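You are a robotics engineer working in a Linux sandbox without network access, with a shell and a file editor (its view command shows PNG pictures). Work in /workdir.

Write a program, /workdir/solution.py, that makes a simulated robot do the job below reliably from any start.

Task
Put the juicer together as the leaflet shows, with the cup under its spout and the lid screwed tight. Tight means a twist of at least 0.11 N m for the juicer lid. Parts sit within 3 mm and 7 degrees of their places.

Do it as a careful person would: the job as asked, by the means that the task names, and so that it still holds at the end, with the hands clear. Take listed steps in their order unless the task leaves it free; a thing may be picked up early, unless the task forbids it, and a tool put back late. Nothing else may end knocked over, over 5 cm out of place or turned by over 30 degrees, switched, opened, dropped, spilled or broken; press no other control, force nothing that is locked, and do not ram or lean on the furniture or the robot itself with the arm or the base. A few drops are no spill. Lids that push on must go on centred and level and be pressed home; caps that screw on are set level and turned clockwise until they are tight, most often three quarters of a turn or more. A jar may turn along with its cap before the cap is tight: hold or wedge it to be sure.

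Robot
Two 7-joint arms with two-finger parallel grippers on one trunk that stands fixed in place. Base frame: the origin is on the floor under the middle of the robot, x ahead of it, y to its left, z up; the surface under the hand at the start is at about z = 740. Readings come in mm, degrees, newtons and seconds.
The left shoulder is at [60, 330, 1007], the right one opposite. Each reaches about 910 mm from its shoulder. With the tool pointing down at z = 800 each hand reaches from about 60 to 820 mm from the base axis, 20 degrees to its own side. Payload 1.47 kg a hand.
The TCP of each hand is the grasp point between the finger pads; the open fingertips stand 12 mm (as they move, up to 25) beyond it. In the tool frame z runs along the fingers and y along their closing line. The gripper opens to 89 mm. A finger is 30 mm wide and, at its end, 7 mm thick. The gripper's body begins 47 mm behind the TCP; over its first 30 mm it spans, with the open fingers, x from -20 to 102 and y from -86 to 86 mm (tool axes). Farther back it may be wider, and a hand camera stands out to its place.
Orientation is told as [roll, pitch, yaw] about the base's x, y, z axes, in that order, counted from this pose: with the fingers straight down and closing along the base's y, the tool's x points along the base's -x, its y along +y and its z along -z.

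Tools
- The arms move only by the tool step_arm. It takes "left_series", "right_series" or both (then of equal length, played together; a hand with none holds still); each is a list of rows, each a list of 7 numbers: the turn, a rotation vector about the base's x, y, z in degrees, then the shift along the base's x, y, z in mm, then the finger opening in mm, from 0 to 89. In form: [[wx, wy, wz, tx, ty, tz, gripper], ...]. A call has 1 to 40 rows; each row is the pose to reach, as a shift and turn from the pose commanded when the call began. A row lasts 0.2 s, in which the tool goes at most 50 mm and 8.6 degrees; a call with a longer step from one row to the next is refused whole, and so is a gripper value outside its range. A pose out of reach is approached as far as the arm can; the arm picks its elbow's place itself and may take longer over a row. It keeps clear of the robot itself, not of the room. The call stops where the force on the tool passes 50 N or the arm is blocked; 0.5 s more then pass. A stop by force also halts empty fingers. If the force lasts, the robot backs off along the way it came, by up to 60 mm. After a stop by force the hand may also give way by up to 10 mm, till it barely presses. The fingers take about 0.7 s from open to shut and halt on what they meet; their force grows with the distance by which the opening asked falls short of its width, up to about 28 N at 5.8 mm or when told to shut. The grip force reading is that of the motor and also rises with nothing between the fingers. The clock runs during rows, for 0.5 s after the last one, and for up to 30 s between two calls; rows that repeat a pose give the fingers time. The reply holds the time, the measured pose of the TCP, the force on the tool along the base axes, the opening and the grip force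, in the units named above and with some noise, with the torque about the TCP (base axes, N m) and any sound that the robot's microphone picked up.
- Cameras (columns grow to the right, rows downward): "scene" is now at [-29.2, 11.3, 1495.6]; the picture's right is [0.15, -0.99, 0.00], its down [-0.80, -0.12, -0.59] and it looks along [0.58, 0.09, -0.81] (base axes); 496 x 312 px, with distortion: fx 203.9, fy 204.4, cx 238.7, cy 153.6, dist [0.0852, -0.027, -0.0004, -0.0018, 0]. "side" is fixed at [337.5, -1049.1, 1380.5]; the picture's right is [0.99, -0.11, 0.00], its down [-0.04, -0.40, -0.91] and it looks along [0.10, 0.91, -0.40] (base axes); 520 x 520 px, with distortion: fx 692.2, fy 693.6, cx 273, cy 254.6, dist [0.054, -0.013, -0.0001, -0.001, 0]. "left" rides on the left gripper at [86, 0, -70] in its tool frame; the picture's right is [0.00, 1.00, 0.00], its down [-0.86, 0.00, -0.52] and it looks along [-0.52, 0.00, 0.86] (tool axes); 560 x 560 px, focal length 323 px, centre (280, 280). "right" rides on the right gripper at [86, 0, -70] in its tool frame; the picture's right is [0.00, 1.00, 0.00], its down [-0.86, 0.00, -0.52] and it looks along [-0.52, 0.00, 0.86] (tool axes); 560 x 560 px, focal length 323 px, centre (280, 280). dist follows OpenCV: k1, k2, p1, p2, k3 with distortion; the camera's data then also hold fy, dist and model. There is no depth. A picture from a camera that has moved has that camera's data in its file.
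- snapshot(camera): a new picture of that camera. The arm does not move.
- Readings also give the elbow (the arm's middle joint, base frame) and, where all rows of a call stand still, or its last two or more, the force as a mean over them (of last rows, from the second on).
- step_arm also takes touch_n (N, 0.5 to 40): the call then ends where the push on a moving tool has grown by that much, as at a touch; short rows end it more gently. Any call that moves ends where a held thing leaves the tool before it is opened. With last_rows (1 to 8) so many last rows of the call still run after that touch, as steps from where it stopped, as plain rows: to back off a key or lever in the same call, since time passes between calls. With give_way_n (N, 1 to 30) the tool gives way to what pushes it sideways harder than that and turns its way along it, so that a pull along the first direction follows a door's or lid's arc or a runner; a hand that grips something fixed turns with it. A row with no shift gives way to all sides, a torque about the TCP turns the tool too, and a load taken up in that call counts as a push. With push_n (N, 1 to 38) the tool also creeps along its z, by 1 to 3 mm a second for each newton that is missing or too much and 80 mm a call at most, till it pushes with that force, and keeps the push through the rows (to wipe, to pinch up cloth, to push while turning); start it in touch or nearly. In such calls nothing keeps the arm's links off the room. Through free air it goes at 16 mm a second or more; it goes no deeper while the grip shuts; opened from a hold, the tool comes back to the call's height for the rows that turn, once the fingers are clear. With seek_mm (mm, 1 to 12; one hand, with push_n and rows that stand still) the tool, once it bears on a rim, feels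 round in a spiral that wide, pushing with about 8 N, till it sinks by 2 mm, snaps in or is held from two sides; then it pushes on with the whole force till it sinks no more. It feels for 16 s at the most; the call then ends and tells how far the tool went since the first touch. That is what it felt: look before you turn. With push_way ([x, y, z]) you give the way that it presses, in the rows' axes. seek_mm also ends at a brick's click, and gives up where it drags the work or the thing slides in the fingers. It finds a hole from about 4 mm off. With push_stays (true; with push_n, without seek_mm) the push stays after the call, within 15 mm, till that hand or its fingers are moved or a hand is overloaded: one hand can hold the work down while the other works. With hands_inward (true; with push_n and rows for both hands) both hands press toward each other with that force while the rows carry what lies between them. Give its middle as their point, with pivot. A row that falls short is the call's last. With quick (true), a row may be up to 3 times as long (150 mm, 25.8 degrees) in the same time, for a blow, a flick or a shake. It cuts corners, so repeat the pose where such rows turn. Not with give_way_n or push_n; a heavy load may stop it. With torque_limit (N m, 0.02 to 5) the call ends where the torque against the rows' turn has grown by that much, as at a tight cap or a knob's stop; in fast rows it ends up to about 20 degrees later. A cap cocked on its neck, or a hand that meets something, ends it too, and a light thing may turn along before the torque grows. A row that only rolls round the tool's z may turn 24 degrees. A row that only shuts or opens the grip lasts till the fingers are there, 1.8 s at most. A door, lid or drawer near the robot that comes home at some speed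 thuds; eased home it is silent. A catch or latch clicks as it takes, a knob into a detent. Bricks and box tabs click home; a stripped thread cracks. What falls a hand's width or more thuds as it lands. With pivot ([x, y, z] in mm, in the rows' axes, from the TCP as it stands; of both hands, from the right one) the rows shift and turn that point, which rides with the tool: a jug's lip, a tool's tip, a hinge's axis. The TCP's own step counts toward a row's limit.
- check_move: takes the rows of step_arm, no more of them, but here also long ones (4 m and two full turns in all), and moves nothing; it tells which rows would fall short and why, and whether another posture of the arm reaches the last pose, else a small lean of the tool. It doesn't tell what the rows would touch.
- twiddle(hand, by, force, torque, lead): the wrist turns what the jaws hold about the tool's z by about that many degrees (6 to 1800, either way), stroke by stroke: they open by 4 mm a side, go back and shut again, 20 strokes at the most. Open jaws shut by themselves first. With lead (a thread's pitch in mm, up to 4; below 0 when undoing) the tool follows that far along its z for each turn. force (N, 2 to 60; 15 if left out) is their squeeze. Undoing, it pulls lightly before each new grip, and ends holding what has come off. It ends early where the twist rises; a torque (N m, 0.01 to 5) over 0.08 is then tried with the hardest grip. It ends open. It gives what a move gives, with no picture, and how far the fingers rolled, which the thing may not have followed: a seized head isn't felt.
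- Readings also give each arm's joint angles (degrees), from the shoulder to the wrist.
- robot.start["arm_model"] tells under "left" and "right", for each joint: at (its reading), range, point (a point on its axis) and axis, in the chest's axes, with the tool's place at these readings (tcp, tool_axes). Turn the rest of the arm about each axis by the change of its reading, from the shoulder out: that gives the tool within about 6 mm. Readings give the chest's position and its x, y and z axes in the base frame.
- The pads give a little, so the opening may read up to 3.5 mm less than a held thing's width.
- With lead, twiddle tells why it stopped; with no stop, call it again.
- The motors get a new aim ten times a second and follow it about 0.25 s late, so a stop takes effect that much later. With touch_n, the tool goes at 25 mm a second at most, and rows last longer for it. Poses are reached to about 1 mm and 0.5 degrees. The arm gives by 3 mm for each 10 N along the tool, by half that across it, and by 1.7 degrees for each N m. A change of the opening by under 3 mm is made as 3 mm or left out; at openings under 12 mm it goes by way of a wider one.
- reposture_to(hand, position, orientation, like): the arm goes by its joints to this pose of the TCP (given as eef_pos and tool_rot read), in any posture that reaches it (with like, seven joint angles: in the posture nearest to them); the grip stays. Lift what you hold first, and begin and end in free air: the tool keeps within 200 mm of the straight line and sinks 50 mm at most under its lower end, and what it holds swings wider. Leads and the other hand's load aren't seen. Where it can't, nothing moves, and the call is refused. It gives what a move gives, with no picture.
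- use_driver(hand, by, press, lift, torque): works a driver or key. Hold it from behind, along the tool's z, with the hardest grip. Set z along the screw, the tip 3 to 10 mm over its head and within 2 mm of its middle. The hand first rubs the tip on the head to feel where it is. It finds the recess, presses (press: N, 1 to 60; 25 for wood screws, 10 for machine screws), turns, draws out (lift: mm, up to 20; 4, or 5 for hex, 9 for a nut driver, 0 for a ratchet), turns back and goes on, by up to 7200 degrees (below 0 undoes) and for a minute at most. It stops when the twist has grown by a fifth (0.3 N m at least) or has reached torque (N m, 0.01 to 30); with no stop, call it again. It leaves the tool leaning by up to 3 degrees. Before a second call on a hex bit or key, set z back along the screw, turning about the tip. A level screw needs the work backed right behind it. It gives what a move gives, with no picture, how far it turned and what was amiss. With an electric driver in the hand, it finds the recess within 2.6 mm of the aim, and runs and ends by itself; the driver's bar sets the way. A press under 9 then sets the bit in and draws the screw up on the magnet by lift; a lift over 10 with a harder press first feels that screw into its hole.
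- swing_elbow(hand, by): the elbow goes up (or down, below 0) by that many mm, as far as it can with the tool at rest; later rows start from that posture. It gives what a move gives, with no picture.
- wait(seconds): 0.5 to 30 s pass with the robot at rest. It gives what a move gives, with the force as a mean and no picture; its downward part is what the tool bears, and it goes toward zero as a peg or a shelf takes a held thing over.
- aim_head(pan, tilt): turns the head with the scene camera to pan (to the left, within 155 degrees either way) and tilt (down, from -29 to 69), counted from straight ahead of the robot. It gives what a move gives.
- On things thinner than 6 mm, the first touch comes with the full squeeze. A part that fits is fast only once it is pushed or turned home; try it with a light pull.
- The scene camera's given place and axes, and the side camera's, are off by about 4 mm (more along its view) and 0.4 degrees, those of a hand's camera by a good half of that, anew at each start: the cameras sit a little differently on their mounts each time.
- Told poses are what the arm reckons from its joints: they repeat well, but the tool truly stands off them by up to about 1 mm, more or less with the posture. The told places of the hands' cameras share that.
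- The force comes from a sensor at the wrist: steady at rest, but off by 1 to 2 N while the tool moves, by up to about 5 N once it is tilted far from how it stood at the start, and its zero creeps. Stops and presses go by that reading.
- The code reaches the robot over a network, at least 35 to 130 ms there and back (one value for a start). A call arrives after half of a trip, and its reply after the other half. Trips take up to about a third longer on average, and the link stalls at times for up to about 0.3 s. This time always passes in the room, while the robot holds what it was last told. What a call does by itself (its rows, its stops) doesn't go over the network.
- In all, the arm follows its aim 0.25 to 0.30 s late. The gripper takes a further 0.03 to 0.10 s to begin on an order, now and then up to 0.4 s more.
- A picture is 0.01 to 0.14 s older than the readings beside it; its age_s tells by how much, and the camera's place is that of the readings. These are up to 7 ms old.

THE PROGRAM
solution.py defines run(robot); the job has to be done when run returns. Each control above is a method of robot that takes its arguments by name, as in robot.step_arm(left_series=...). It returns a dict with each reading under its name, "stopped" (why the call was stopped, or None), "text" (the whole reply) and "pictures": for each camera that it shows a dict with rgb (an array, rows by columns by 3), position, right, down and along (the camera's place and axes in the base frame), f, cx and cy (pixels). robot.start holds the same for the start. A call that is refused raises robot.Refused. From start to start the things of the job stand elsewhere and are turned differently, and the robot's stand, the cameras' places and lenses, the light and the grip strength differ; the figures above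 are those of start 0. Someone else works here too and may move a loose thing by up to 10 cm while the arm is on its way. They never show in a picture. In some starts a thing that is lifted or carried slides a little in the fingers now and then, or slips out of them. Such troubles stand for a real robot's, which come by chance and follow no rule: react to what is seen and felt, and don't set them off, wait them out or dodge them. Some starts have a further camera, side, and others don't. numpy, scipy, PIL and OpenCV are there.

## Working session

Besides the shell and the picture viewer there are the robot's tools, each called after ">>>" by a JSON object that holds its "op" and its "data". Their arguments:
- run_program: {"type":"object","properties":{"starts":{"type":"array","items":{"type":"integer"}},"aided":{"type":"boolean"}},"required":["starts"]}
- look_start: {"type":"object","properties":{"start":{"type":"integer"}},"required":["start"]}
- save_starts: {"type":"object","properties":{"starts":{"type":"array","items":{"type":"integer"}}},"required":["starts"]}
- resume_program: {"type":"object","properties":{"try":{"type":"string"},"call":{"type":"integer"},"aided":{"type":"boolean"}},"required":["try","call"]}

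Start 0 reads:
time_s: 0.0
left_eef_pos: [395.6, 240.4, 1050.6]
left_tool_rot: [0.0, 0.0, 0.0]
left_force: [0.0, 0.0, 0.0]
left_torque: [0.0, 0.0, 0.0]
left_finger_gap: 88.8
left_gripper_force: 0.0
left_joint angles: [75.8, -40.4, -44.1, 126.3, -26.9, 85.6, -138.4]
left_elbow: [55.9, 495.0, 1255.1]
right_eef_pos: [375.4, -113.0, 1071.0]
right_tool_rot: [0.0, 0.0, 0.0]
right_force: [0.0, 0.0, 0.0]
right_torque: [0.0, 0.0, 0.0]
right_finger_gap: 88.8
right_gripper_force: 0.0
right_joint angles: [53.9, -19.5, -16.1, 118.7, -5.4, 80.2, -140.4]
right_elbow: [42.2, -379.0, 1300.0]
chest position: [0.0, 0.0, 1007.1]
chest axes: [[1.0, 0.0, 0.0], [0.0, 1.0, 0.0], [0.0, 0.0, 1.0]]
head pan, tilt: [8.8, 54.2]
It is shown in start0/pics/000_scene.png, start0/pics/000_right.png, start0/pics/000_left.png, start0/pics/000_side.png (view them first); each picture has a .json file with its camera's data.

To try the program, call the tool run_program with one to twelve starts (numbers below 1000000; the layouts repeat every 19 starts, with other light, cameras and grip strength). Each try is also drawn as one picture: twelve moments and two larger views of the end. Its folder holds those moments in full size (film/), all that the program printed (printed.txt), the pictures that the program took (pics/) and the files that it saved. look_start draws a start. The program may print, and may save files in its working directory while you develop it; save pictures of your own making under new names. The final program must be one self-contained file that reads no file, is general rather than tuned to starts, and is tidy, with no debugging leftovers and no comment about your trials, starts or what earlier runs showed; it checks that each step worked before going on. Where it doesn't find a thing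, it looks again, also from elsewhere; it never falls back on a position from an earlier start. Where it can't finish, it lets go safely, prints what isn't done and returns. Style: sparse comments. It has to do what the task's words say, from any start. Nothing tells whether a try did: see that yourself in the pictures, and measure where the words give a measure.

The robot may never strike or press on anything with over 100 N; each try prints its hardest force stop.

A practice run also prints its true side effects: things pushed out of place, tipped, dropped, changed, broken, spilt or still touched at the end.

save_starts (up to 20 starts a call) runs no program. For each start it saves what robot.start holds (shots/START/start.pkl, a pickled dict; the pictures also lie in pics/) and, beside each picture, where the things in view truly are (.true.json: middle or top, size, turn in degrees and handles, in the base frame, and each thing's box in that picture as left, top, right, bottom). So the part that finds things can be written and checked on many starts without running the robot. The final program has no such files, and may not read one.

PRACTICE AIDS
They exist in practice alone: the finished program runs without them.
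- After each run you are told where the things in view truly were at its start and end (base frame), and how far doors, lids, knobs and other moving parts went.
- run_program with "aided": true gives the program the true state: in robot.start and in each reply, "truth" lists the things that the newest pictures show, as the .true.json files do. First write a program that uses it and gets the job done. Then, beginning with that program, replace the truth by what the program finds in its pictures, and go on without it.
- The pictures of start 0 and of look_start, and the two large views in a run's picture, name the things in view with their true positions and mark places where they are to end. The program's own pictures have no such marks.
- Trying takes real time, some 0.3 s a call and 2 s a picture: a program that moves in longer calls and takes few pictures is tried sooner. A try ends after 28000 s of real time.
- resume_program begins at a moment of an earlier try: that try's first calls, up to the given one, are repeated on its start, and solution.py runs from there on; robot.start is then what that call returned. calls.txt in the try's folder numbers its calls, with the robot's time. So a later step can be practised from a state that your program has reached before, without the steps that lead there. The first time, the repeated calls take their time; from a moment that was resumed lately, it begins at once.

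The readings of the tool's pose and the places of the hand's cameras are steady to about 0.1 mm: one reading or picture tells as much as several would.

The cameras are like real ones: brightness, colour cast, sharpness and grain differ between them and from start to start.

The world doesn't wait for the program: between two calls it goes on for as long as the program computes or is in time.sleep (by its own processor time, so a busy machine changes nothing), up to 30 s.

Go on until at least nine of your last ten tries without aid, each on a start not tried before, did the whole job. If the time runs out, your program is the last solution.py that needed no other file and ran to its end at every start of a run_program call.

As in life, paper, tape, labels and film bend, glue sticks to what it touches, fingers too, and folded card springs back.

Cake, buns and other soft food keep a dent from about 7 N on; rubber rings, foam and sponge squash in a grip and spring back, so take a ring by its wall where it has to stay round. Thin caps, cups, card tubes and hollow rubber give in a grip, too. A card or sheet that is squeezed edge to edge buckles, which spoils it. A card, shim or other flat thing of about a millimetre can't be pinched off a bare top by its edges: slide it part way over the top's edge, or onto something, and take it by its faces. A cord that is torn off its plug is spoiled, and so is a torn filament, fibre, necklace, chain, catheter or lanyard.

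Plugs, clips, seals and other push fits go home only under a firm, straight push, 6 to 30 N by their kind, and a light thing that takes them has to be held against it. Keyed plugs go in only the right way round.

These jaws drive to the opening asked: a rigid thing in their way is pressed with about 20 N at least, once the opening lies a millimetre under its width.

```bash
cd /workdir; ls -laR . | head -50; cat start0/pics/*.json | head -150; nproc; free -g; python3 -c "import cv2, scipy, numpy; print(cv2.__version__, scipy.__version__, numpy.__version__)"; pip list 2>/dev/null
```

```text
.:
total 16
drwxr-xr-x  4 agent agent 4096 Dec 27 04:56 .
drwxr-xr-x 22 root  root  4096 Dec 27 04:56 ..
drwxr-xr-x  2 agent agent 4096 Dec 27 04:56 pics
drwxr-xr-x  3 agent agent 4096 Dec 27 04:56 start0

./pics:
total 8
drwxr-xr-x 2 agent agent 4096 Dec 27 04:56 .
drwxr-xr-x 4 agent agent 4096 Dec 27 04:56 ..

./start0:
total 12
drwxr-xr-x 3 agent agent 4096 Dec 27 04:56 .
drwxr-xr-x 4 agent agent 4096 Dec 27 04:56 ..
drwxr-xr-x 2 agent agent 4096 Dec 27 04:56 pics

./start0/pics:
total 1368
drwxr-xr-x 2 agent agent   4096 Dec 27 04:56 .
drwxr-xr-x 3 agent agent   4096 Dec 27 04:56 ..
-rw-r--r-- 1 agent agent    193 Jan  1  1970 000_left.json
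-rw-r--r-- 1 agent agent 326926 Jan  1  1970 000_left.png
-rw-r--r-- 1 agent agent    196 Jan  1  1970 000_right.json
-rw-r--r-- 1 agent agent 467135 Jan  1  1970 000_right.png
-rw-r--r-- 1 agent agent    270 Jan  1  1970 000_scene.json
-rw-r--r-- 1 agent agent 246435 Jan  1  1970 000_scene.png
-rw-r--r-- 1 agent agent    273 Jan  1  1970 000_side.json
-rw-r--r-- 1 agent agent 327100 Jan  1  1970 000_side.png
{"position": [309.0, 241.1, 1120.7], "right": [-0.0002, 1.0, -0.0007], "down": [0.8554, 0.0006, 0.518], "along": [0.518, -0.0004, -0.8554], "f": 322.9, "cx": 280.0, "cy": 280.0, "age_s": 0.032}{"position": [290.3, -113.2, 1141.7], "right": [0.0005, 1.0, -0.0003], "down": [0.8559, -0.0003, 0.5172], "along": [0.5172, -0.0005, -0.8559], "f": 322.9, "cx": 280.0, "cy": 280.0, "age_s": 0.043}{"position": [-29.2, 11.3, 1495.6], "right": [0.1538, -0.9881, 0.0], "down": [-0.8013, -0.1247, -0.5851], "along": [0.5781, 0.09, -0.811], "f": 203.9, "cx": 238.7, "cy": 153.6, "fy": 204.4, "dist": [0.0852, -0.027, -0.0004, -0.0018, 0], "model": "radial", "age_s": 0.03}{"position": [337.5, -1049.1, 1380.5], "right": [0.994, -0.1096, 0.0], "down": [-0.0443, -0.4013, -0.9149], "along": [0.1003, 0.9094, -0.4037], "f": 692.2, "cx": 273.0, "cy": 254.6, "fy": 693.6, "dist": [0.054, -0.013, -0.0001, -0.001, 0], "model": "radial", "age_s": 0.04}2
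               total        used        free      shared  buff/cache   available
Mem:               3           0           3           0           0           3
Swap:              0           0           0
4.12.0 1.16.1 2.3.5
```

View /workdir/start0/pics/000_scene.png

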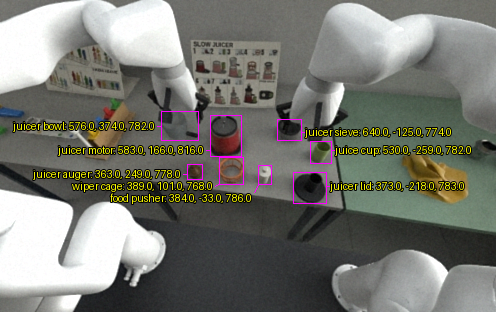

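View /workdir/start0/pics/000_right.png

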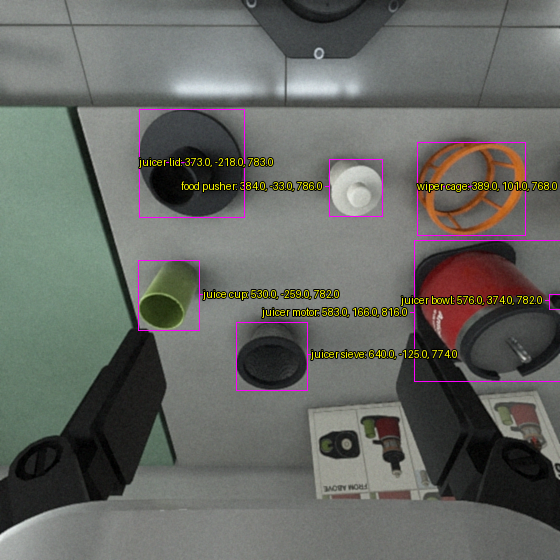

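View /workdir/start0/pics/000_left.png

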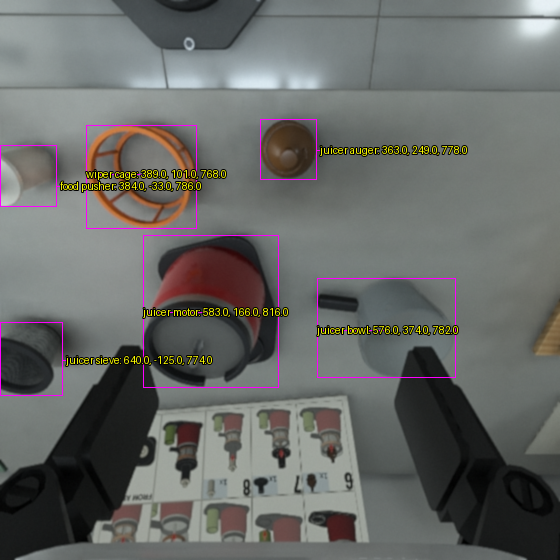

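View /workdir/start0/pics/000_side.png

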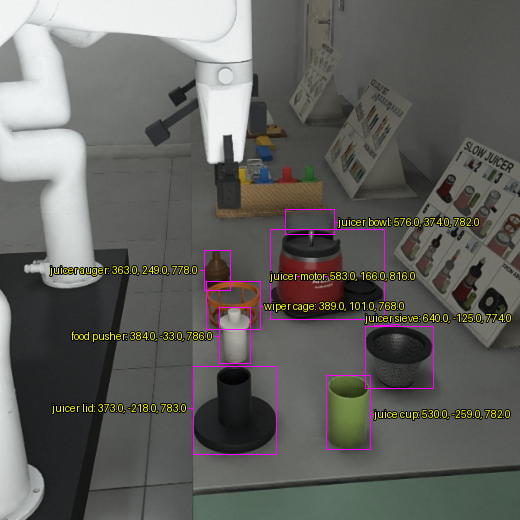

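>>> {"op": "save_starts", "data": {"starts": [0,1,2,3,4,5,6,7,8,9,10,11,12,13,14,15,16,17,18]}}

```text
shots/0: start.pkl, pics/000_scene.true.json, pics/000_right.true.json, pics/000_left.true.json, pics/000_side.true.json
shots/1: start.pkl, pics/000_scene.true.json, pics/000_right.true.json, pics/000_left.true.json, pics/000_side.true.json
shots/2: start.pkl, pics/000_scene.true.json, pics/000_right.true.json, pics/000_left.true.json, pics/000_side.true.json
shots/3: start.pkl, pics/000_scene.true.json, pics/000_right.true.json, pics/000_left.true.json, pics/000_side.true.json
shots/4: start.pkl, pics/000_scene.true.json, pics/000_right.true.json, pics/000_left.true.json, pics/000_side.true.json
shots/5: start.pkl, pics/000_scene.true.json, pics/000_right.true.json, pics/000_left.true.json, pics/000_side.true.json
shots/6: start.pkl, pics/000_scene.true.json, pics/000_right.true.json, pics/000_left.true.json, pics/000_side.true.json
shots/7: start.pkl, pics/000_scene.true.json, pics/000_right.true.json, pics/000_left.true.json, pics/000_side.true.json
shots/8: start.pkl, pics/000_scene.true.json, pics/000_right.true.json, pics/000_left.true.json, pics/000_side.true.json
shots/9: start.pkl, pics/000_scene.true.json, pics/000_right.true.json, pics/000_left.true.json, pics/000_side.true.json
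shots/10: start.pkl, pics/000_scene.true.json, pics/000_right.true.json, pics/000_left.true.json, pics/000_side.true.json
shots/11: start.pkl, pics/000_scene.true.json, pics/000_right.true.json, pics/000_left.true.json, pics/000_side.true.json
shots/12: start.pkl, pics/000_scene.true.json, pics/000_right.true.json, pics/000_left.true.json, pics/000_side.true.json
shots/13: start.pkl, pics/000_scene.true.json, pics/000_right.true.json, pics/000_left.true.json, pics/000_side.true.json
shots/14: start.pkl, pics/000_scene.true.json, pics/000_right.true.json, pics/000_left.true.json, pics/000_side.true.json
shots/15: start.pkl, pics/000_scene.true.json, pics/000_right.true.json, pics/000_left.true.json, pics/000_side.true.json
shots/16: start.pkl, pics/000_scene.true.json, pics/000_right.true.json, pics/000_left.true.json, pics/000_side.true.json
shots/17: start.pkl, pics/000_scene.true.json, pics/000_right.true.json, pics/000_left.true.json, pics/000_side.true.json
shots/18: start.pkl, pics/000_scene.true.json, pics/000_right.true.json, pics/000_left.true.json, pics/000_side.true.json
```

```bash
cd /workdir; ls shots/0 shots/0/pics; cat shots/0/pics/000_scene.true.json; echo; python3 -c "
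import pickle
d=pickle.load(open('shots/0/start.pkl','rb'))
for k,v in d.items():
    if k=='pictures':
        for c,p in v.items(): print(c,{a:(b if a!='rgb' else b.shape) for a,b in p.items()})
    else: print(k,':',v)
"
```

```text
shots/0:
pics
start.pkl

shots/0/pics:
000_left.json
000_left.png
000_left.true.json
000_right.json
000_right.png
000_right.true.json
000_scene.json
000_scene.png
000_scene.true.json
000_side.json
000_side.png
000_side.true.json
{"time_s": 0.0, "things": [{"name": "juicer motor", "centre": [583.0, 166.0, 816.0], "size": [218.0, 136.0, 152.0], "yaw": 15.0, "tilt": 0, "foot_top_z": [740.0, 892.0], "box": [210, 115, 241, 156]}, {"name": "juice cup", "centre": [530.0, -259.0, 782.0], "size": [57.0, 57.0, 85.0], "yaw": -52.0, "tilt": 0, "foot_top_z": [740.0, 825.0], "box": [310, 141, 331, 163]}, {"name": "juicer bowl", "centre": [576.0, 374.0, 782.0], "size": [160.0, 112.0, 84.0], "yaw": -98.0, "tilt": 0, "foot_top_z": [740.0, 824.0], "box": [161, 111, 198, 140]}, {"name": "wiper cage", "centre": [389.0, 101.0, 768.0], "size": [99.0, 99.0, 56.0], "yaw": -178.0, "tilt": 0, "foot_top_z": [740.0, 796.0], "box": [219, 157, 243, 184]}, {"name": "juicer sieve", "centre": [640.0, -125.0, 774.0], "size": [104.0, 104.0, 68.0], "yaw": -145.0, "tilt": 0, "foot_top_z": [740.0, 808.0], "box": [277, 119, 301, 140]}, {"name": "juicer auger", "centre": [363.0, 249.0, 778.0], "size": [57.0, 57.0, 76.0], "yaw": 169.0, "tilt": 0, "foot_top_z": [740.0, 816.0], "box": [187, 164, 202, 179]}, {"name": "food pusher", "centre": [384.0, -33.0, 786.0], "size": [52.0, 52.0, 92.0], "yaw": -19.0, "tilt": 0, "foot_top_z": [740.0, 832.0], "box": [258, 165, 271, 184]}, {"name": "juicer lid", "centre": [373.0, -218.0, 783.0], "size": [122.0, 122.0, 87.0], "yaw": -33.0, "tilt":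 0, "foot_top_z": [740.0, 827.0], "box": [293, 172, 326, 203]}]}
stopped : None
text : time_s: 0.0
left_eef_pos: [395.6, 240.4, 1050.6]
left_tool_rot: [0.0, 0.0, 0.0]
left_force: [0.0, 0.0, 0.0]
left_torque: [0.0, 0.0, 0.0]
left_finger_gap: 88.8
left_gripper_force: 0.0
left_joint angles: [75.8, -40.4, -44.1, 126.3, -26.9, 85.6, -138.4]
left_elbow: [55.9, 495.0, 1255.1]
right_eef_pos: [375.4, -113.0, 1071.0]
right_tool_rot: [0.0, 0.0, 0.0]
right_force: [0.0, 0.0, 0.0]
right_torque: [0.0, 0.0, 0.0]
right_finger_gap: 88.8
right_gripper_force: 0.0
right_joint angles: [53.9, -19.5, -16.1, 118.7, -5.4, 80.2, -140.4]
right_elbow: [42.2, -379.0, 1300.0]
chest position: [0.0, 0.0, 1007.1]
chest axes: [[1.0, 0.0, 0.0], [0.0, 1.0, 0.0], [0.0, 0.0, 1.0]]
head pan, tilt: [8.8, 54.2]
time_s : 0.0
left_eef_pos : [395.6, 240.4, 1050.6]
left_tool_rot : [0.0, 0.0, 0.0]
left_force : [0.0, 0.0, 0.0]
left_torque : [0.0, 0.0, 0.0]
left_finger_gap : 88.8
left_gripper_force : 0.0
left_joint angles : [75.8, -40.4, -44.1, 126.3, -26.9, 85.6, -138.4]
left_elbow : [55.9, 495.0, 1255.1]
right_eef_pos : [375.4, -113.0, 1071.0]
right_tool_rot : [0.0, 0.0, 0.0]
right_force : [0.0, 0.0, 0.0]
right_torque : [0.0, 0.0, 0.0]
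right_finger_gap : 88.8
right_gripper_force : 0.0
right_joint angles : [53.9, -19.5, -16.1, 118.7, -5.4, 80.2, -140.4]
right_elbow : [42.2, -379.0, 1300.0]
chest position : [0.0, 0.0, 1007.1]
chest axes : [[1.0, 0.0, 0.0], [0.0, 1.0, 0.0], [0.0, 0.0, 1.0]]
head pan, tilt : [8.8, 54.2]
scene {'position': array([ -29.2,   11.3, 1495.6]), 'right': array([ 0.1538, -0.9881,  0.    ]), 'down': array([-0.8013, -0.1247, -0.5851]), 'along': array([ 0.5781,  0.09  , -0.811 ]), 'f': 203.9, 'cx': 238.7, 'cy': 153.6, 'fy': 204.4, 'dist': array([ 0.0852, -0.027 , -0.0004, -0.0018,  0.    ]), 'model': 'radial', 'age_s': 0.03, 'rgb': (312, 496, 3)}
right {'position': array([ 290.3, -113.2, 1141.7]), 'right': array([ 5.e-04,  1.e+00, -3.e-04]), 'down': array([ 8.559e-01, -3.000e-04,  5.172e-01]), 'along': array([ 5.172e-01, -5.000e-04, -8.559e-01]), 'f': 322.9, 'cx': 280.0, 'cy': 280.0, 'age_s': 0.043, 'rgb': (560, 560, 3)}
left {'position': array([ 309. ,  241.1, 1120.7]), 'right': array([-2.e-04,  1.e+00, -7.e-04]), 'down': array([8.554e-01, 6.000e-04, 5.180e-01]), 'along': array([ 5.180e-01, -4.000e-04, -8.554e-01]), 'f': 322.9, 'cx': 280.0, 'cy': 280.0, 'age_s': 0.032, 'rgb': (560, 560, 3)}
side {'position': array([  337.5, -1049.1,  1380.5]), 'right': array([ 0.994 , -0.1096,  0.    ]), 'down': array([-0.0443, -0.4013, -0.9149]), 'along': array([ 0.1003,  0.9094, -0.4037]), 'f': 692.2, 'cx': 273.0, 'cy': 254.6, 'fy': 693.6, 'dist': array([ 0.054 , -0.013 , -0.0001, -0.001 ,  0.    ]), 'model': 'radial', 'age_s': 0.04, 'rgb': (520, 520, 3)}
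arm_model : {'left': {'at': [75.81, -40.37, -44.11, 126.31, -26.87, 85.56, -138.38], 'range': [[-175.0, 175.0], [-116.0, 118.0], [-175.0, 175.0], [-3.0, 181.0], [-175.0, 175.0], [-95.0, 178.0], [-175.0, 175.0]], 'point': [[60.0, 330.0, 0.0], [60.0, 330.0, 0.0], [13.5, 514.0, 223.2], [56.0, 495.1, 247.7], [338.6, 291.1, 290.4], [338.6, 291.1, 290.4], [395.5, 240.6, 193.5]], 'axis': [[0.0, 0.0, -1.0], [0.9695, 0.2451, 0.0], [0.1587, -0.6279, -0.7619], [0.5662, 0.6901, -0.4508], [-0.7458, 0.6618, 0.0764], [0.6637, 0.748, -0.0002], [-0.0006, 0.0009, 1.0]], 'slides': [False, False, False, False, False, False, False], 'tcp': [395.6, 240.5, 43.7], 'tool_axes': [[-1.0, -0.0006, -0.0006], [-0.0006, 1.0, -0.0009], [0.0006, -0.0009, -1.0]]}, 'right': {'at': [53.95, -19.51, -16.13, 118.65, -5.41, 80.23, -140.36], 'range': [[-175.0, 175.0], [-116.0, 118.0], [-175.0, 175.0], [-3.0, 181.0], [-175.0, 175.0], [-95.0, 178.0], [-175.0, 175.0]], 'point': [[60.0, -330.0, 0.0], [60.0, -330.0, 0.0], [2.4, -409.1, 276.2], [42.2, -379.3, 293.0], [316.9, -161.3, 310.7], [316.9, -161.3, 310.7], [375.4, -112.9, 213.7]], 'axis': [[0.0, 0.0, 1.0], [-0.8085, 0.5885, 0.0], [-0.1966, -0.27, 0.9426], [-0.6225, 0.7771, 0.0928], [0.759, 0.6284, -0.1703], [-0.6377, 0.7702, -0.0002], [-0.0003, -0.0005, -1.0]], 'slides': [False, False, False, False, False, False, False], 'tcp': [375.4, -112.9, 63.9], 'tool_axes': [[-1.0, 0.0003, 0.0003], [0.0003, 1.0, -0.0005], [-0.0003, -0.0005, -1.0]]}}
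```

```bash
cd /workdir; python3 -c "
import pickle,json,glob
for s in range(19):
    d=pickle.load(open(f'shots/{s}/start.pkl','rb'))
    T={}
    for f in glob.glob(f'shots/{s}/pics/*.true.json'):
        for t in json.load(open(f))['things']: T[t['name']]=t
    print(s,list(d['pictures']),d['left_eef_pos'],d['right_eef_pos'],d['chest position'],d['head pan, tilt'])
    for n in sorted(T):
        t=T[n];print('   ',n,t['centre'],t['size'],t['yaw'],t['tilt'],t['foot_top_z'],{k:v for k,v in t.items() if k not in('name','centre','size','yaw','tilt','foot_top_z','box')})
"
python3 -c "
from PIL import Image
import os
W=Image.new('RGB',(496*4,312*5))
for s in range(19):
    W.paste(Image.open(f'/workdir/shots/{s}/pics/000_scene.png').resize((496,312)),((s%4)*496,(s//4)*312))
W.save('/tmp/scenes.png')
"
```

```text
0 ['scene', 'right', 'left', 'side'] [395.6, 240.4, 1050.6] [375.4, -113.0, 1071.0] [0.0, 0.0, 1007.1] [8.8, 54.2]
    food pusher [384.0, -33.0, 786.0] [52.0, 52.0, 92.0] -19.0 0 [740.0, 832.0] {}
    juice cup [530.0, -259.0, 782.0] [57.0, 57.0, 85.0] -52.0 0 [740.0, 825.0] {}
    juicer auger [363.0, 249.0, 778.0] [57.0, 57.0, 76.0] 169.0 0 [740.0, 816.0] {}
    juicer bowl [576.0, 374.0, 782.0] [160.0, 112.0, 84.0] -98.0 0 [740.0, 824.0] {}
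    juicer lid [373.0, -218.0, 783.0] [122.0, 122.0, 87.0] -33.0 0 [740.0, 827.0] {}
    juicer motor [583.0, 166.0, 816.0] [218.0, 136.0, 152.0] 15.0 0 [740.0, 892.0] {}
    juicer sieve [640.0, -125.0, 774.0] [104.0, 104.0, 68.0] -145.0 0 [740.0, 808.0] {}
    wiper cage [389.0, 101.0, 768.0] [99.0, 99.0, 56.0] -178.0 0 [740.0, 796.0] {}
1 ['scene', 'right', 'left', 'side'] [392.6, 246.1, 1112.9] [449.1, -111.8, 1055.4] [-0.0, -0.0, 1006.9] [9.4, 54.2]
    food pusher [495.0, -260.0, 786.0] [52.0, 52.0, 92.0] -57.0 0 [740.0, 832.0] {}
    juice cup [786.0, -247.0, 782.0] [57.0, 57.0, 85.0] 17.0 0 [740.0, 825.0] {}
    juicer auger [390.0, 148.0, 778.0] [57.0, 57.0, 76.0] -159.0 0 [740.0, 816.0] {}
    juicer bowl [609.0, 394.0, 782.0] [160.0, 112.0, 84.0] -88.0 0 [740.0, 824.0] {}
    juicer lid [379.0, -106.0, 783.0] [122.0, 122.0, 87.0] 61.0 0 [740.0, 827.0] {}
    juicer motor [566.0, 142.0, 816.0] [218.0, 136.0, 152.0] -8.0 0 [740.0, 892.0] {}
    juicer sieve [639.0, -142.0, 774.0] [104.0, 104.0, 68.0] -96.0 0 [740.0, 808.0] {}
    wiper cage [461.0, 365.0, 768.0] [99.0, 99.0, 56.0] 162.0 0 [740.0, 796.0] {}
2 ['scene', 'right', 'left', 'side'] [340.4, 193.4, 1113.0] [440.0, -143.0, 1058.1] [0.0, -0.0, 1006.9] [13.8, 59.1]
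    food pusher [387.0, -249.0, 786.0] [52.0, 52.0, 92.0] -158.0 0 [740.0, 832.0] {}
    juice cup [630.0, -156.0, 782.0] [57.0, 57.0, 85.0] -140.0 0 [740.0, 825.0] {}
    juicer auger [340.0, 440.0, 778.0] [57.0, 57.0, 76.0] -86.0 0 [740.0, 816.0] {}
    juicer bowl [482.0, 289.0, 782.0] [160.0, 112.0, 84.0] -7.0 0 [740.0, 824.0] {}
    juicer lid [308.0, -130.0, 783.0] [122.0, 122.0, 87.0] 172.0 0 [740.0, 827.0] {}
    juicer motor [390.0, 82.0, 816.0] [218.0, 136.0, 152.0] -48.0 0 [740.0, 892.0] {}
    juicer sieve [453.0, -123.0, 774.0] [104.0, 104.0, 68.0] -88.0 0 [740.0, 808.0] {}
    wiper cage [309.0, 322.0, 768.0] [99.0, 99.0, 56.0] 63.0 0 [740.0, 796.0] {}
3 ['scene', 'right', 'left', 'side'] [365.5, 140.7, 1087.8] [364.4, -143.2, 1119.0] [-0.0, 0.0, 1007.1] [-0.9, 56.2]
    food pusher [443.0, -322.0, 786.0] [52.0, 52.0, 92.0] -90.0 0 [740.0, 832.0] {}
    juice cup [596.0, -308.0, 782.0] [57.0, 57.0, 85.0] 89.0 0 [740.0, 825.0] {}
    juicer auger [396.0, 384.0, 778.0] [57.0, 57.0, 76.0] -170.0 0 [740.0, 816.0] {}
    juicer bowl [544.0, 294.0, 782.0] [160.0, 112.0, 84.0] -62.0 0 [740.0, 824.0] {}
    juicer lid [425.0, -117.0, 783.0] [122.0, 122.0, 87.0] -77.0 0 [740.0, 827.0] {}
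    juicer motor [534.0, 56.0, 816.0] [218.0, 136.0, 152.0] 2.0 0 [740.0, 892.0] {}
    juicer sieve [658.0, -157.0, 774.0] [104.0, 104.0, 68.0] -72.0 0 [740.0, 808.0] {}
    wiper cage [326.0, 134.0, 768.0] [99.0, 99.0, 56.0] -143.0 0 [740.0, 796.0] {}
4 ['scene', 'right', 'left', 'side'] [377.7, 103.5, 1111.1] [412.0, -211.2, 1042.7] [-0.0, -0.1, 1007.0] [4.2, 51.6]
    food pusher [410.0, -339.0, 786.0] [52.0, 52.0, 92.0] 101.0 0 [740.0, 832.0] {}
    juice cup [587.0, -389.0, 782.0] [57.0, 57.0, 85.0] -86.0 0 [740.0, 825.0] {}
    juicer auger [401.0, 357.0, 778.0] [57.0, 57.0, 76.0] -59.0 0 [740.0, 816.0] {}
    juicer bowl [561.0, 191.0, 782.0] [160.0, 112.0, 84.0] -125.0 0 [740.0, 824.0] {}
    juicer lid [462.0, -218.0, 783.0] [122.0, 122.0, 87.0] -74.0 0 [740.0, 827.0] {}
    juicer motor [608.0, -19.0, 816.0] [218.0, 136.0, 152.0] 5.0 0 [740.0, 892.0] {}
    juicer sieve [676.0, -204.0, 774.0] [104.0, 104.0, 68.0] 89.0 0 [740.0, 808.0] {}
    wiper cage [416.0, -22.0, 768.0] [99.0, 99.0, 56.0] -104.0 0 [740.0, 796.0] {}
5 ['scene', 'right', 'left', 'side'] [367.4, 132.8, 1086.1] [445.5, -673.3, 1010.7] [0.1, -0.0, 1007.0] [9.5, 51.3]
    food pusher [513.0, -305.0, 786.0] [52.0, 52.0, 92.0] 175.0 0 [740.0, 832.0] {}
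    infuser lid [530.0, -960.0, 755.0] [60.0, 60.0, 31.0] -90.0 0 [740.0, 771.0] {}
    juice cup [679.0, -282.0, 782.0] [57.0, 57.0, 85.0] -46.0 0 [740.0, 825.0] {}
    juicer auger [481.0, 519.0, 778.0] [57.0, 57.0, 76.0] 71.0 0 [740.0, 816.0] {}
    juicer bowl [701.0, 373.0, 782.0] [160.0, 112.0, 84.0] 0.0 0 [740.0, 824.0] {}
    juicer lid [505.0, -155.0, 783.0] [122.0, 122.0, 87.0] -59.0 0 [740.0, 827.0] {}
    juicer motor [559.0, 85.0, 816.0] [218.0, 136.0, 152.0] 15.0 0 [740.0, 892.0] {}
    juicer sieve [671.0, -151.0, 774.0] [104.0, 104.0, 68.0] -103.0 0 [740.0, 808.0] {}Traceback (most recent call last):
  File "<string>", line 10, in <module>
    t=T[n];print('   ',n,t['centre'],t['size'],t['yaw'],t['tilt'],t['foot_top_z'],{k:v for k,v in t.items() if k not in('name','centre','size','yaw','tilt','foot_top_z','box')})
                                     ~^^^^^^^^
KeyError: 'size'
```

View /tmp/scenes.png

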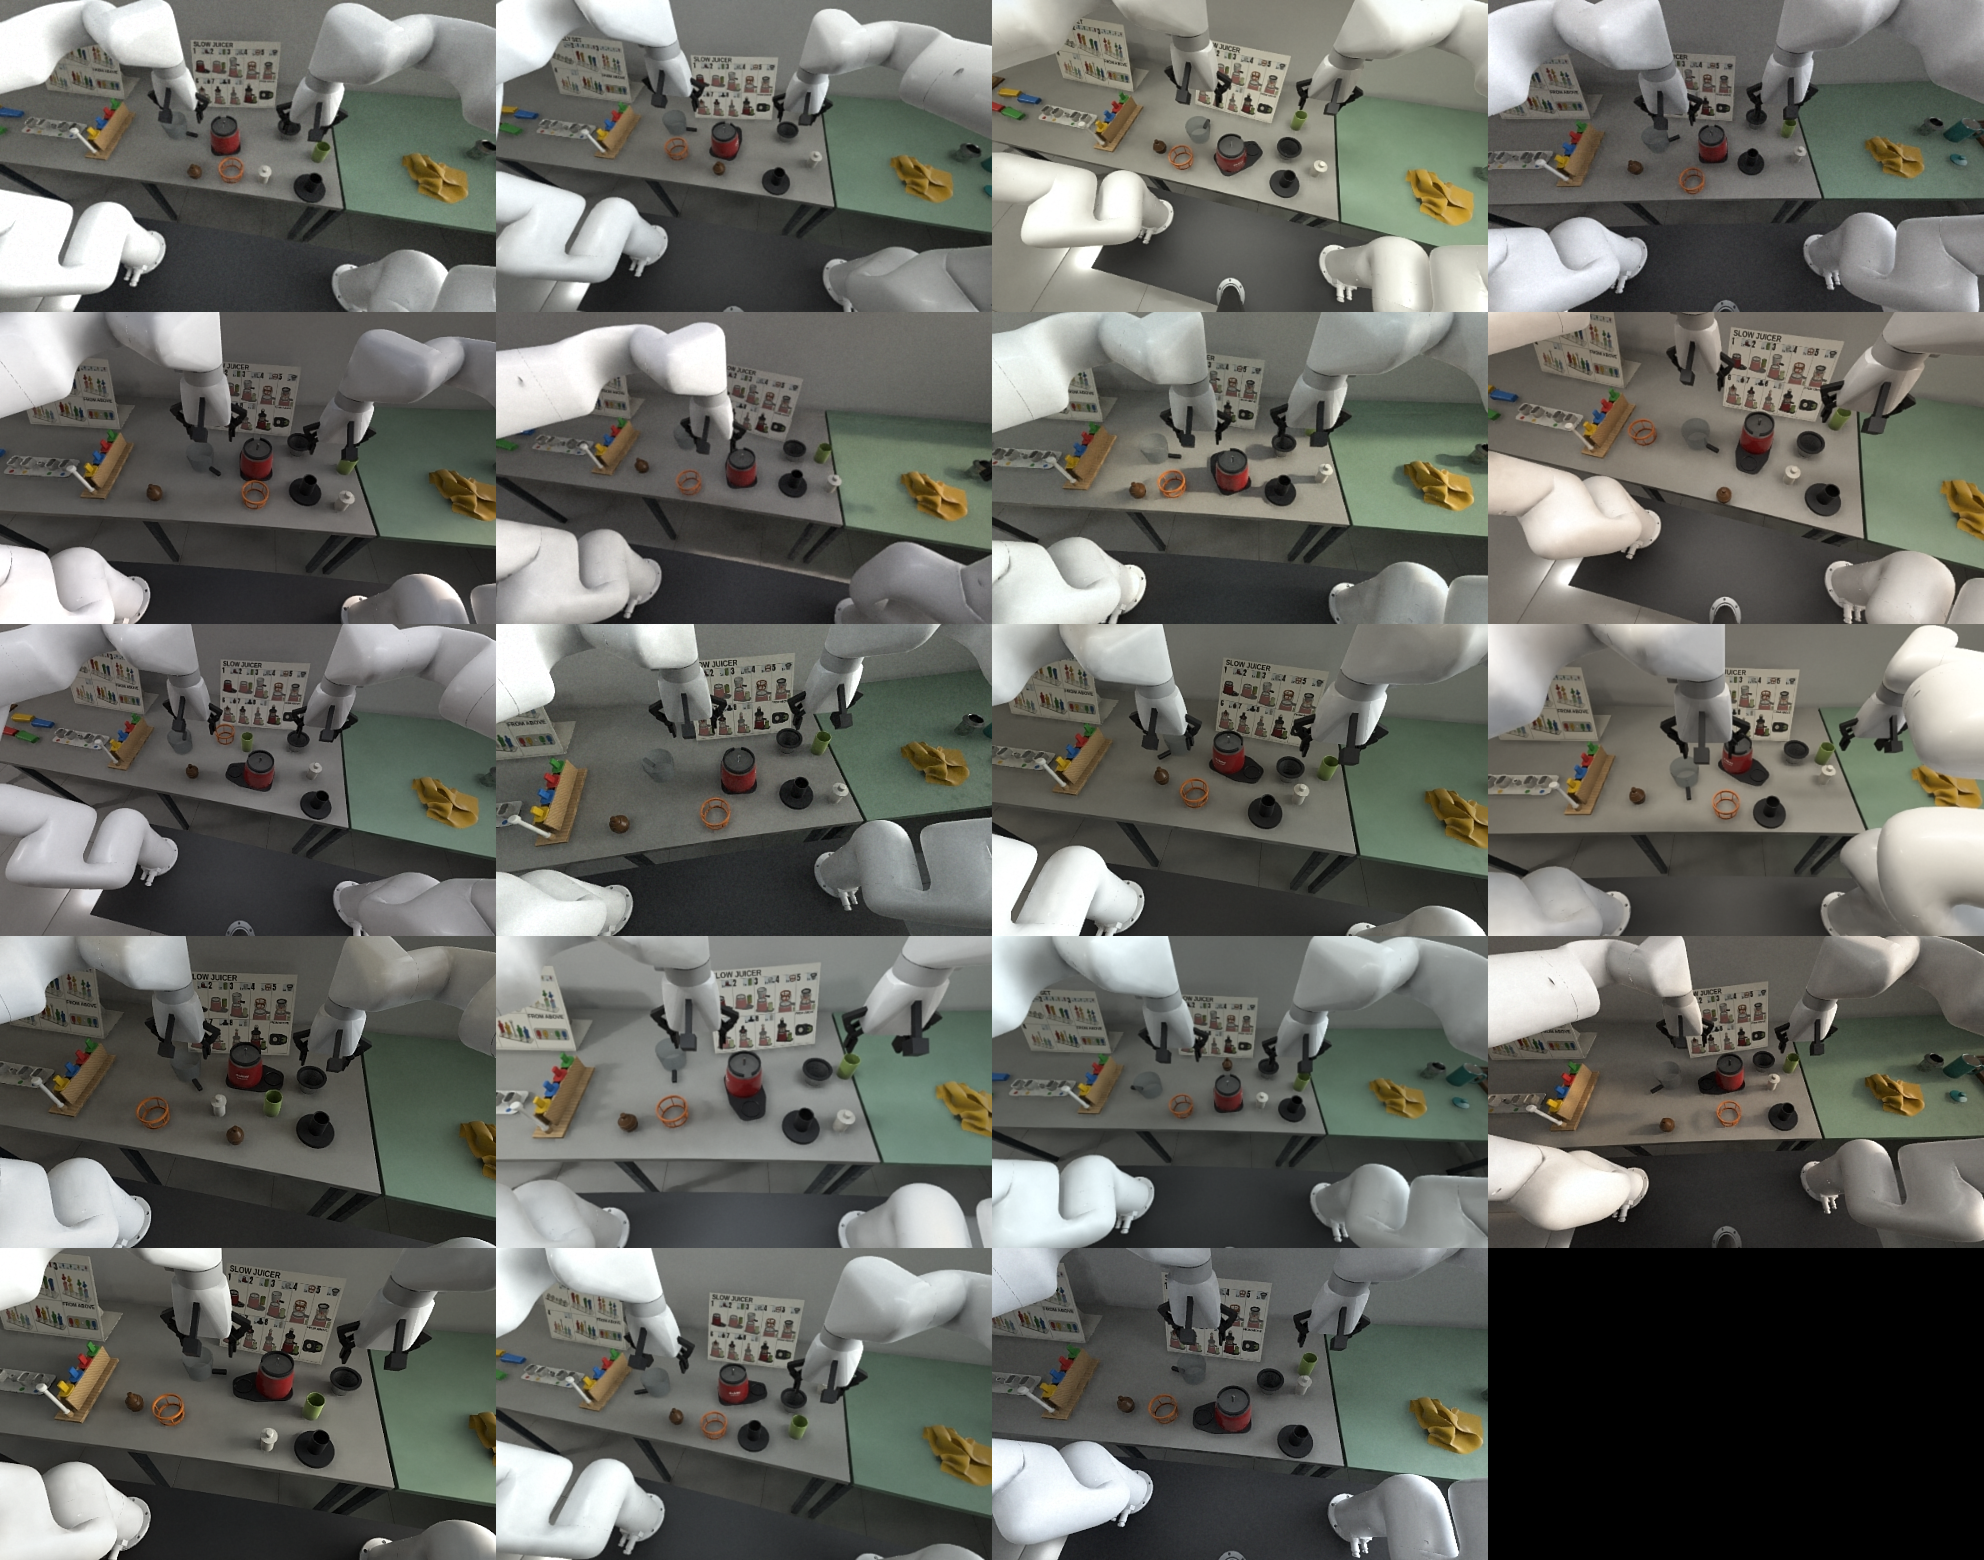

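```bash
cd /workdir; python3 -c "
import pickle,json,glob
N=['juicer motor','juicer bowl','wiper cage','juicer sieve','juicer auger','juicer lid','food pusher','juice cup']
print(N)
sizes={}
for s in range(19):
    d=pickle.load(open(f'shots/{s}/start.pkl','rb'))
    T={}
    for f in glob.glob(f'shots/{s}/pics/*.true.json'):
        for t in json.load(open(f))['things']: T[t['name']]=t
    print(s,'side' in d['pictures'],[int(v) for v in d['left_eef_pos']],d['left_tool_rot'],[int(v) for v in d['right_eef_pos']],d['right_tool_rot'],d['head pan, tilt'], [n for n in T if n not in N])
    print('    ',' | '.join('%d,%d,%d'%(T[n]['centre'][0],T[n]['centre'][1],T[n]['yaw']) if n in T else '-' for n in N))
    for n in N:
        if n in T: sizes.setdefault(n,set()).add(tuple(T[n]['size']+T[n]['foot_top_z']))
print(sizes)
"

```

```text
['juicer motor', 'juicer bowl', 'wiper cage', 'juicer sieve', 'juicer auger', 'juicer lid', 'food pusher', 'juice cup']
0 True [395, 240, 1050] [0.0, 0.0, 0.0] [375, -113, 1071] [0.0, 0.0, 0.0] [8.8, 54.2] []
     583,166,15 | 576,374,-98 | 389,101,-178 | 640,-125,-145 | 363,249,169 | 373,-218,-33 | 384,-33,-19 | 530,-259,-52
1 True [392, 246, 1112] [0.0, -0.1, 0.1] [449, -111, 1055] [0.0, 0.0, 0.0] [9.4, 54.2] []
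     566,142,-8 | 609,394,-88 | 461,365,162 | 639,-142,-96 | 390,148,-159 | 379,-106,61 | 495,-260,-57 | 786,-247,17
2 True [340, 193, 1113] [0.0, 0.0, 0.1] [440, -143, 1058] [0.0, 0.0, 0.1] [13.8, 59.1] []
     390,82,-48 | 482,289,-7 | 309,322,63 | 453,-123,-88 | 340,440,-86 | 308,-130,172 | 387,-249,-158 | 630,-156,-140
3 True [365, 140, 1087] [0.0, 0.0, 0.0] [364, -143, 1119] [0.0, 0.0, 0.0] [-0.9, 56.2] []
     534,56,2 | 544,294,-62 | 326,134,-143 | 658,-157,-72 | 396,384,-170 | 425,-117,-77 | 443,-322,-90 | 596,-308,89
4 True [377, 103, 1111] [0.0, 0.0, 0.1] [412, -211, 1042] [0.0, 0.0, 0.0] [4.2, 51.6] []
     608,-19,5 | 561,191,-125 | 416,-22,-104 | 676,-204,89 | 401,357,-59 | 462,-218,-74 | 410,-339,101 | 587,-389,-86
5 True [367, 132, 1086] [0.0, 0.0, -0.1] [445, -673, 1010] [0.0, 0.0, -0.1] [9.5, 51.3] ['napkin', 'infuser lid', 'tea infuser']
     559,85,15 | 701,373,0 | 427,283,99 | 671,-151,-103 | 481,519,71 | 505,-155,-59 | 513,-305,175 | 679,-282,-46
6 True [372, 119, 1076] [0.0, 0.1, 0.0] [367, -138, 1107] [0.0, 0.0, 0.0] [3.8, 53.0] []
     504,57,27 | 566,349,-92 | 408,265,-2 | 629,-171,-72 | 374,389,46 | 422,-154,173 | 495,-318,97 | 763,-318,131
7 True [420, 194, 1079] [0.0, 0.0, 0.0] [351, -171, 1104] [0.1, -0.1, 0.0] [13.8, 60.6] []
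     459,24,177 | 441,237,-108 | 415,478,-152 | 509,-184,-136 | 233,90,-80 | 312,-255,-174 | 360,-130,-141 | 674,-296,179
8 True [394, 241, 1070] [0.0, 0.0, 0.0] [447, -117, 1059] [-0.1, -0.1, 0.2] [12.3, 56.7] []
     466,78,87 | 591,446,14 | 674,246,-97 | 683,-116,78 | 419,335,42 | 378,-216,142 | 521,-196,3 | 632,123,-96
9 True [389, 34, 1077] [0.0, -0.1, 0.1] [372, -274, 1076] [0.0, 0.0, 0.0] [-7.9, 57.1] []
     477,-91,-4 | 524,221,46 | 289,12,-95 | 562,-312,107 | 302,328,-5 | 340,-290,85 | 304,-418,129 | 533,-436,11
10 True [399, 233, 1057] [0.0, -0.1, 0.1] [365, -139, 1115] [0.0, 0.0, 0.1] [8.9, 52.5] []
     604,83,-112 | 653,359,138 | 432,214,-92 | 583,-121,-175 | 491,359,-139 | 407,-46,-174 | 480,-159,-88 | 617,-264,-42
11 True [318, 41, 1140] [0.0, 0.0, 0.1] [444, -380, 1034] [0.0, 0.0, 0.0] [0.5, 52.6] []
     597,-76,-129 | 515,160,-169 | 401,2,85 | 654,-294,-116 | 440,335,-45 | 382,-160,-4 | 534,-395,-105 | 647,-416,-9
12 True [403, 227, 1059] [0.0, 0.0, 0.1] [450, -108, 1037] [-0.1, -0.2, 0.0] [10.6, 52.4] []
     613,71,-90 | 570,315,-136 | 373,378,-55 | 603,-131,58 | 344,95,178 | 422,-157,-88 | 436,170,-10 | 476,-7,-1
13 True [383, 79, 1112] [0.0, -0.1, 0.1] [364, -285, 1122] [0.0, 0.0, 0.1] [0.9, 53.8] []
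     501,-38,-167 | 627,241,-171 | 407,207,134 | 572,-292,-174 | 368,346,100 | 370,-216,-90 | 374,-343,-133 | 602,-413,34
14 True [360, 152, 1126] [0.0, 0.0, 0.0] [360, -154, 1104] [0.0, 0.0, 0.0] [1.5, 53.7] []
     504,32,7 | 508,422,82 | 406,232,170 | 631,-168,15 | 671,40,-175 | 419,-265,4 | 440,-124,-99 | 552,-321,22
15 True [450, 108, 1040] [0.0, 0.0, 0.0] [397, -237, 1057] [-0.1, 0.0, 0.0] [-1.8, 57.3] ['juicer leaflet']
     491,9,102 | 489,265,128 | 310,-22,-161 | 574,-196,-82 | 273,228,-175 | 303,-251,-4 | 458,-225,-138 | 563,-327,93
16 True [366, 138, 1109] [0.0, 0.0, 0.1] [414, -204, 1076] [0.0, 0.0, 0.0] [8.5, 55.7] []
     565,17,101 | 606,239,-86 | 400,315,88 | 595,-265,163 | 415,441,88 | 341,-168,10 | 332,-21,-161 | 475,-158,174
17 True [356, 295, 1104] [-0.2, 0.0, 0.0] [380, -93, 1074] [0.0, 0.0, 0.0] [13.4, 51.7] []
     611,140,-71 | 532,529,117 | 398,207,-61 | 577,-76,169 | 407,366,-128 | 398,52,83 | 693,-199,11 | 454,-103,91
18 True [370, 126, 1109] [0.0, 0.0, 0.1] [427, -176, 1067] [-0.2, -0.2, 0.1] [6.0, 58.8] []
     344,85,98 | 534,250,75 | 341,298,-81 | 495,-84,2 | 349,445,-22 | 278,-182,168 | 496,-213,11 | 601,-235,90
{'juicer motor': {(218.0, 136.0, 152.0, 740.0, 892.0)}, 'juicer bowl': {(160.0, 112.0, 84.0, 740.0, 824.0)}, 'wiper cage': {(99.0, 99.0, 56.0, 740.0, 796.0)}, 'juicer sieve': {(104.0, 104.0, 68.0, 740.0, 808.0)}, 'juicer auger': {(57.0, 57.0, 76.0, 740.0, 816.0)}, 'juicer lid': {(122.0, 122.0, 87.0, 740.0, 827.0)}, 'food pusher': {(52.0, 52.0, 92.0, 740.0, 832.0)}, 'juice cup': {(57.0, 57.0, 85.0, 740.0, 825.0)}}
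```

```bash
cd /workdir; python3 -c "
import json,glob
for f in glob.glob('shots/*/pics/*.true.json'):
    for t in json.load(open(f))['things']:
        if 'leaflet' in t['name']: print(f,t)
"
python3 -c "
from PIL import Image
W=Image.new('RGB',(560*3,560*2))
for i,(s,c) in enumerate([(15,'left'),(15,'right'),(15,'side'),(12,'left'),(12,'right'),(12,'side')]):
    W.paste(Image.open(f'/workdir/shots/{s}/pics/000_{c}.png'),((i%3)*560,(i//3)*560))
W.save('/tmp/a.png')
"
```

```text
shots/15/pics/000_side.true.json {'name': 'juicer leaflet', 'centre': [779.0, -23.0, 873.0], 'size': [420.0, 193.0, 265.0], 'yaw': -80.0, 'tilt': 0, 'foot_top_z': [740.0, 1005.0], 'box': [366, 152, 548, 409]}
shots/15/pics/000_scene.true.json {'name': 'juicer leaflet', 'centre': [779.0, -23.0, 873.0], 'size': [420.0, 193.0, 265.0], 'yaw': -80.0, 'tilt': 0, 'foot_top_z': [740.0, 1005.0], 'box': [197, 45, 280, 122]}
shots/15/pics/000_right.true.json {'name': 'juicer leaflet', 'centre': [779.0, -23.0, 873.0], 'size': [420.0, 193.0, 265.0], 'yaw': -80.0, 'tilt': 0, 'foot_top_z': [740.0, 1005.0], 'box': [273, 333, 560, 506]}
shots/15/pics/000_left.true.json {'name': 'juicer leaflet', 'centre': [779.0, -23.0, 873.0], 'size': [420.0, 193.0, 265.0], 'yaw': -80.0, 'tilt': 0, 'foot_top_z': [740.0, 1005.0], 'box': [21, 317, 354, 524]}
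```

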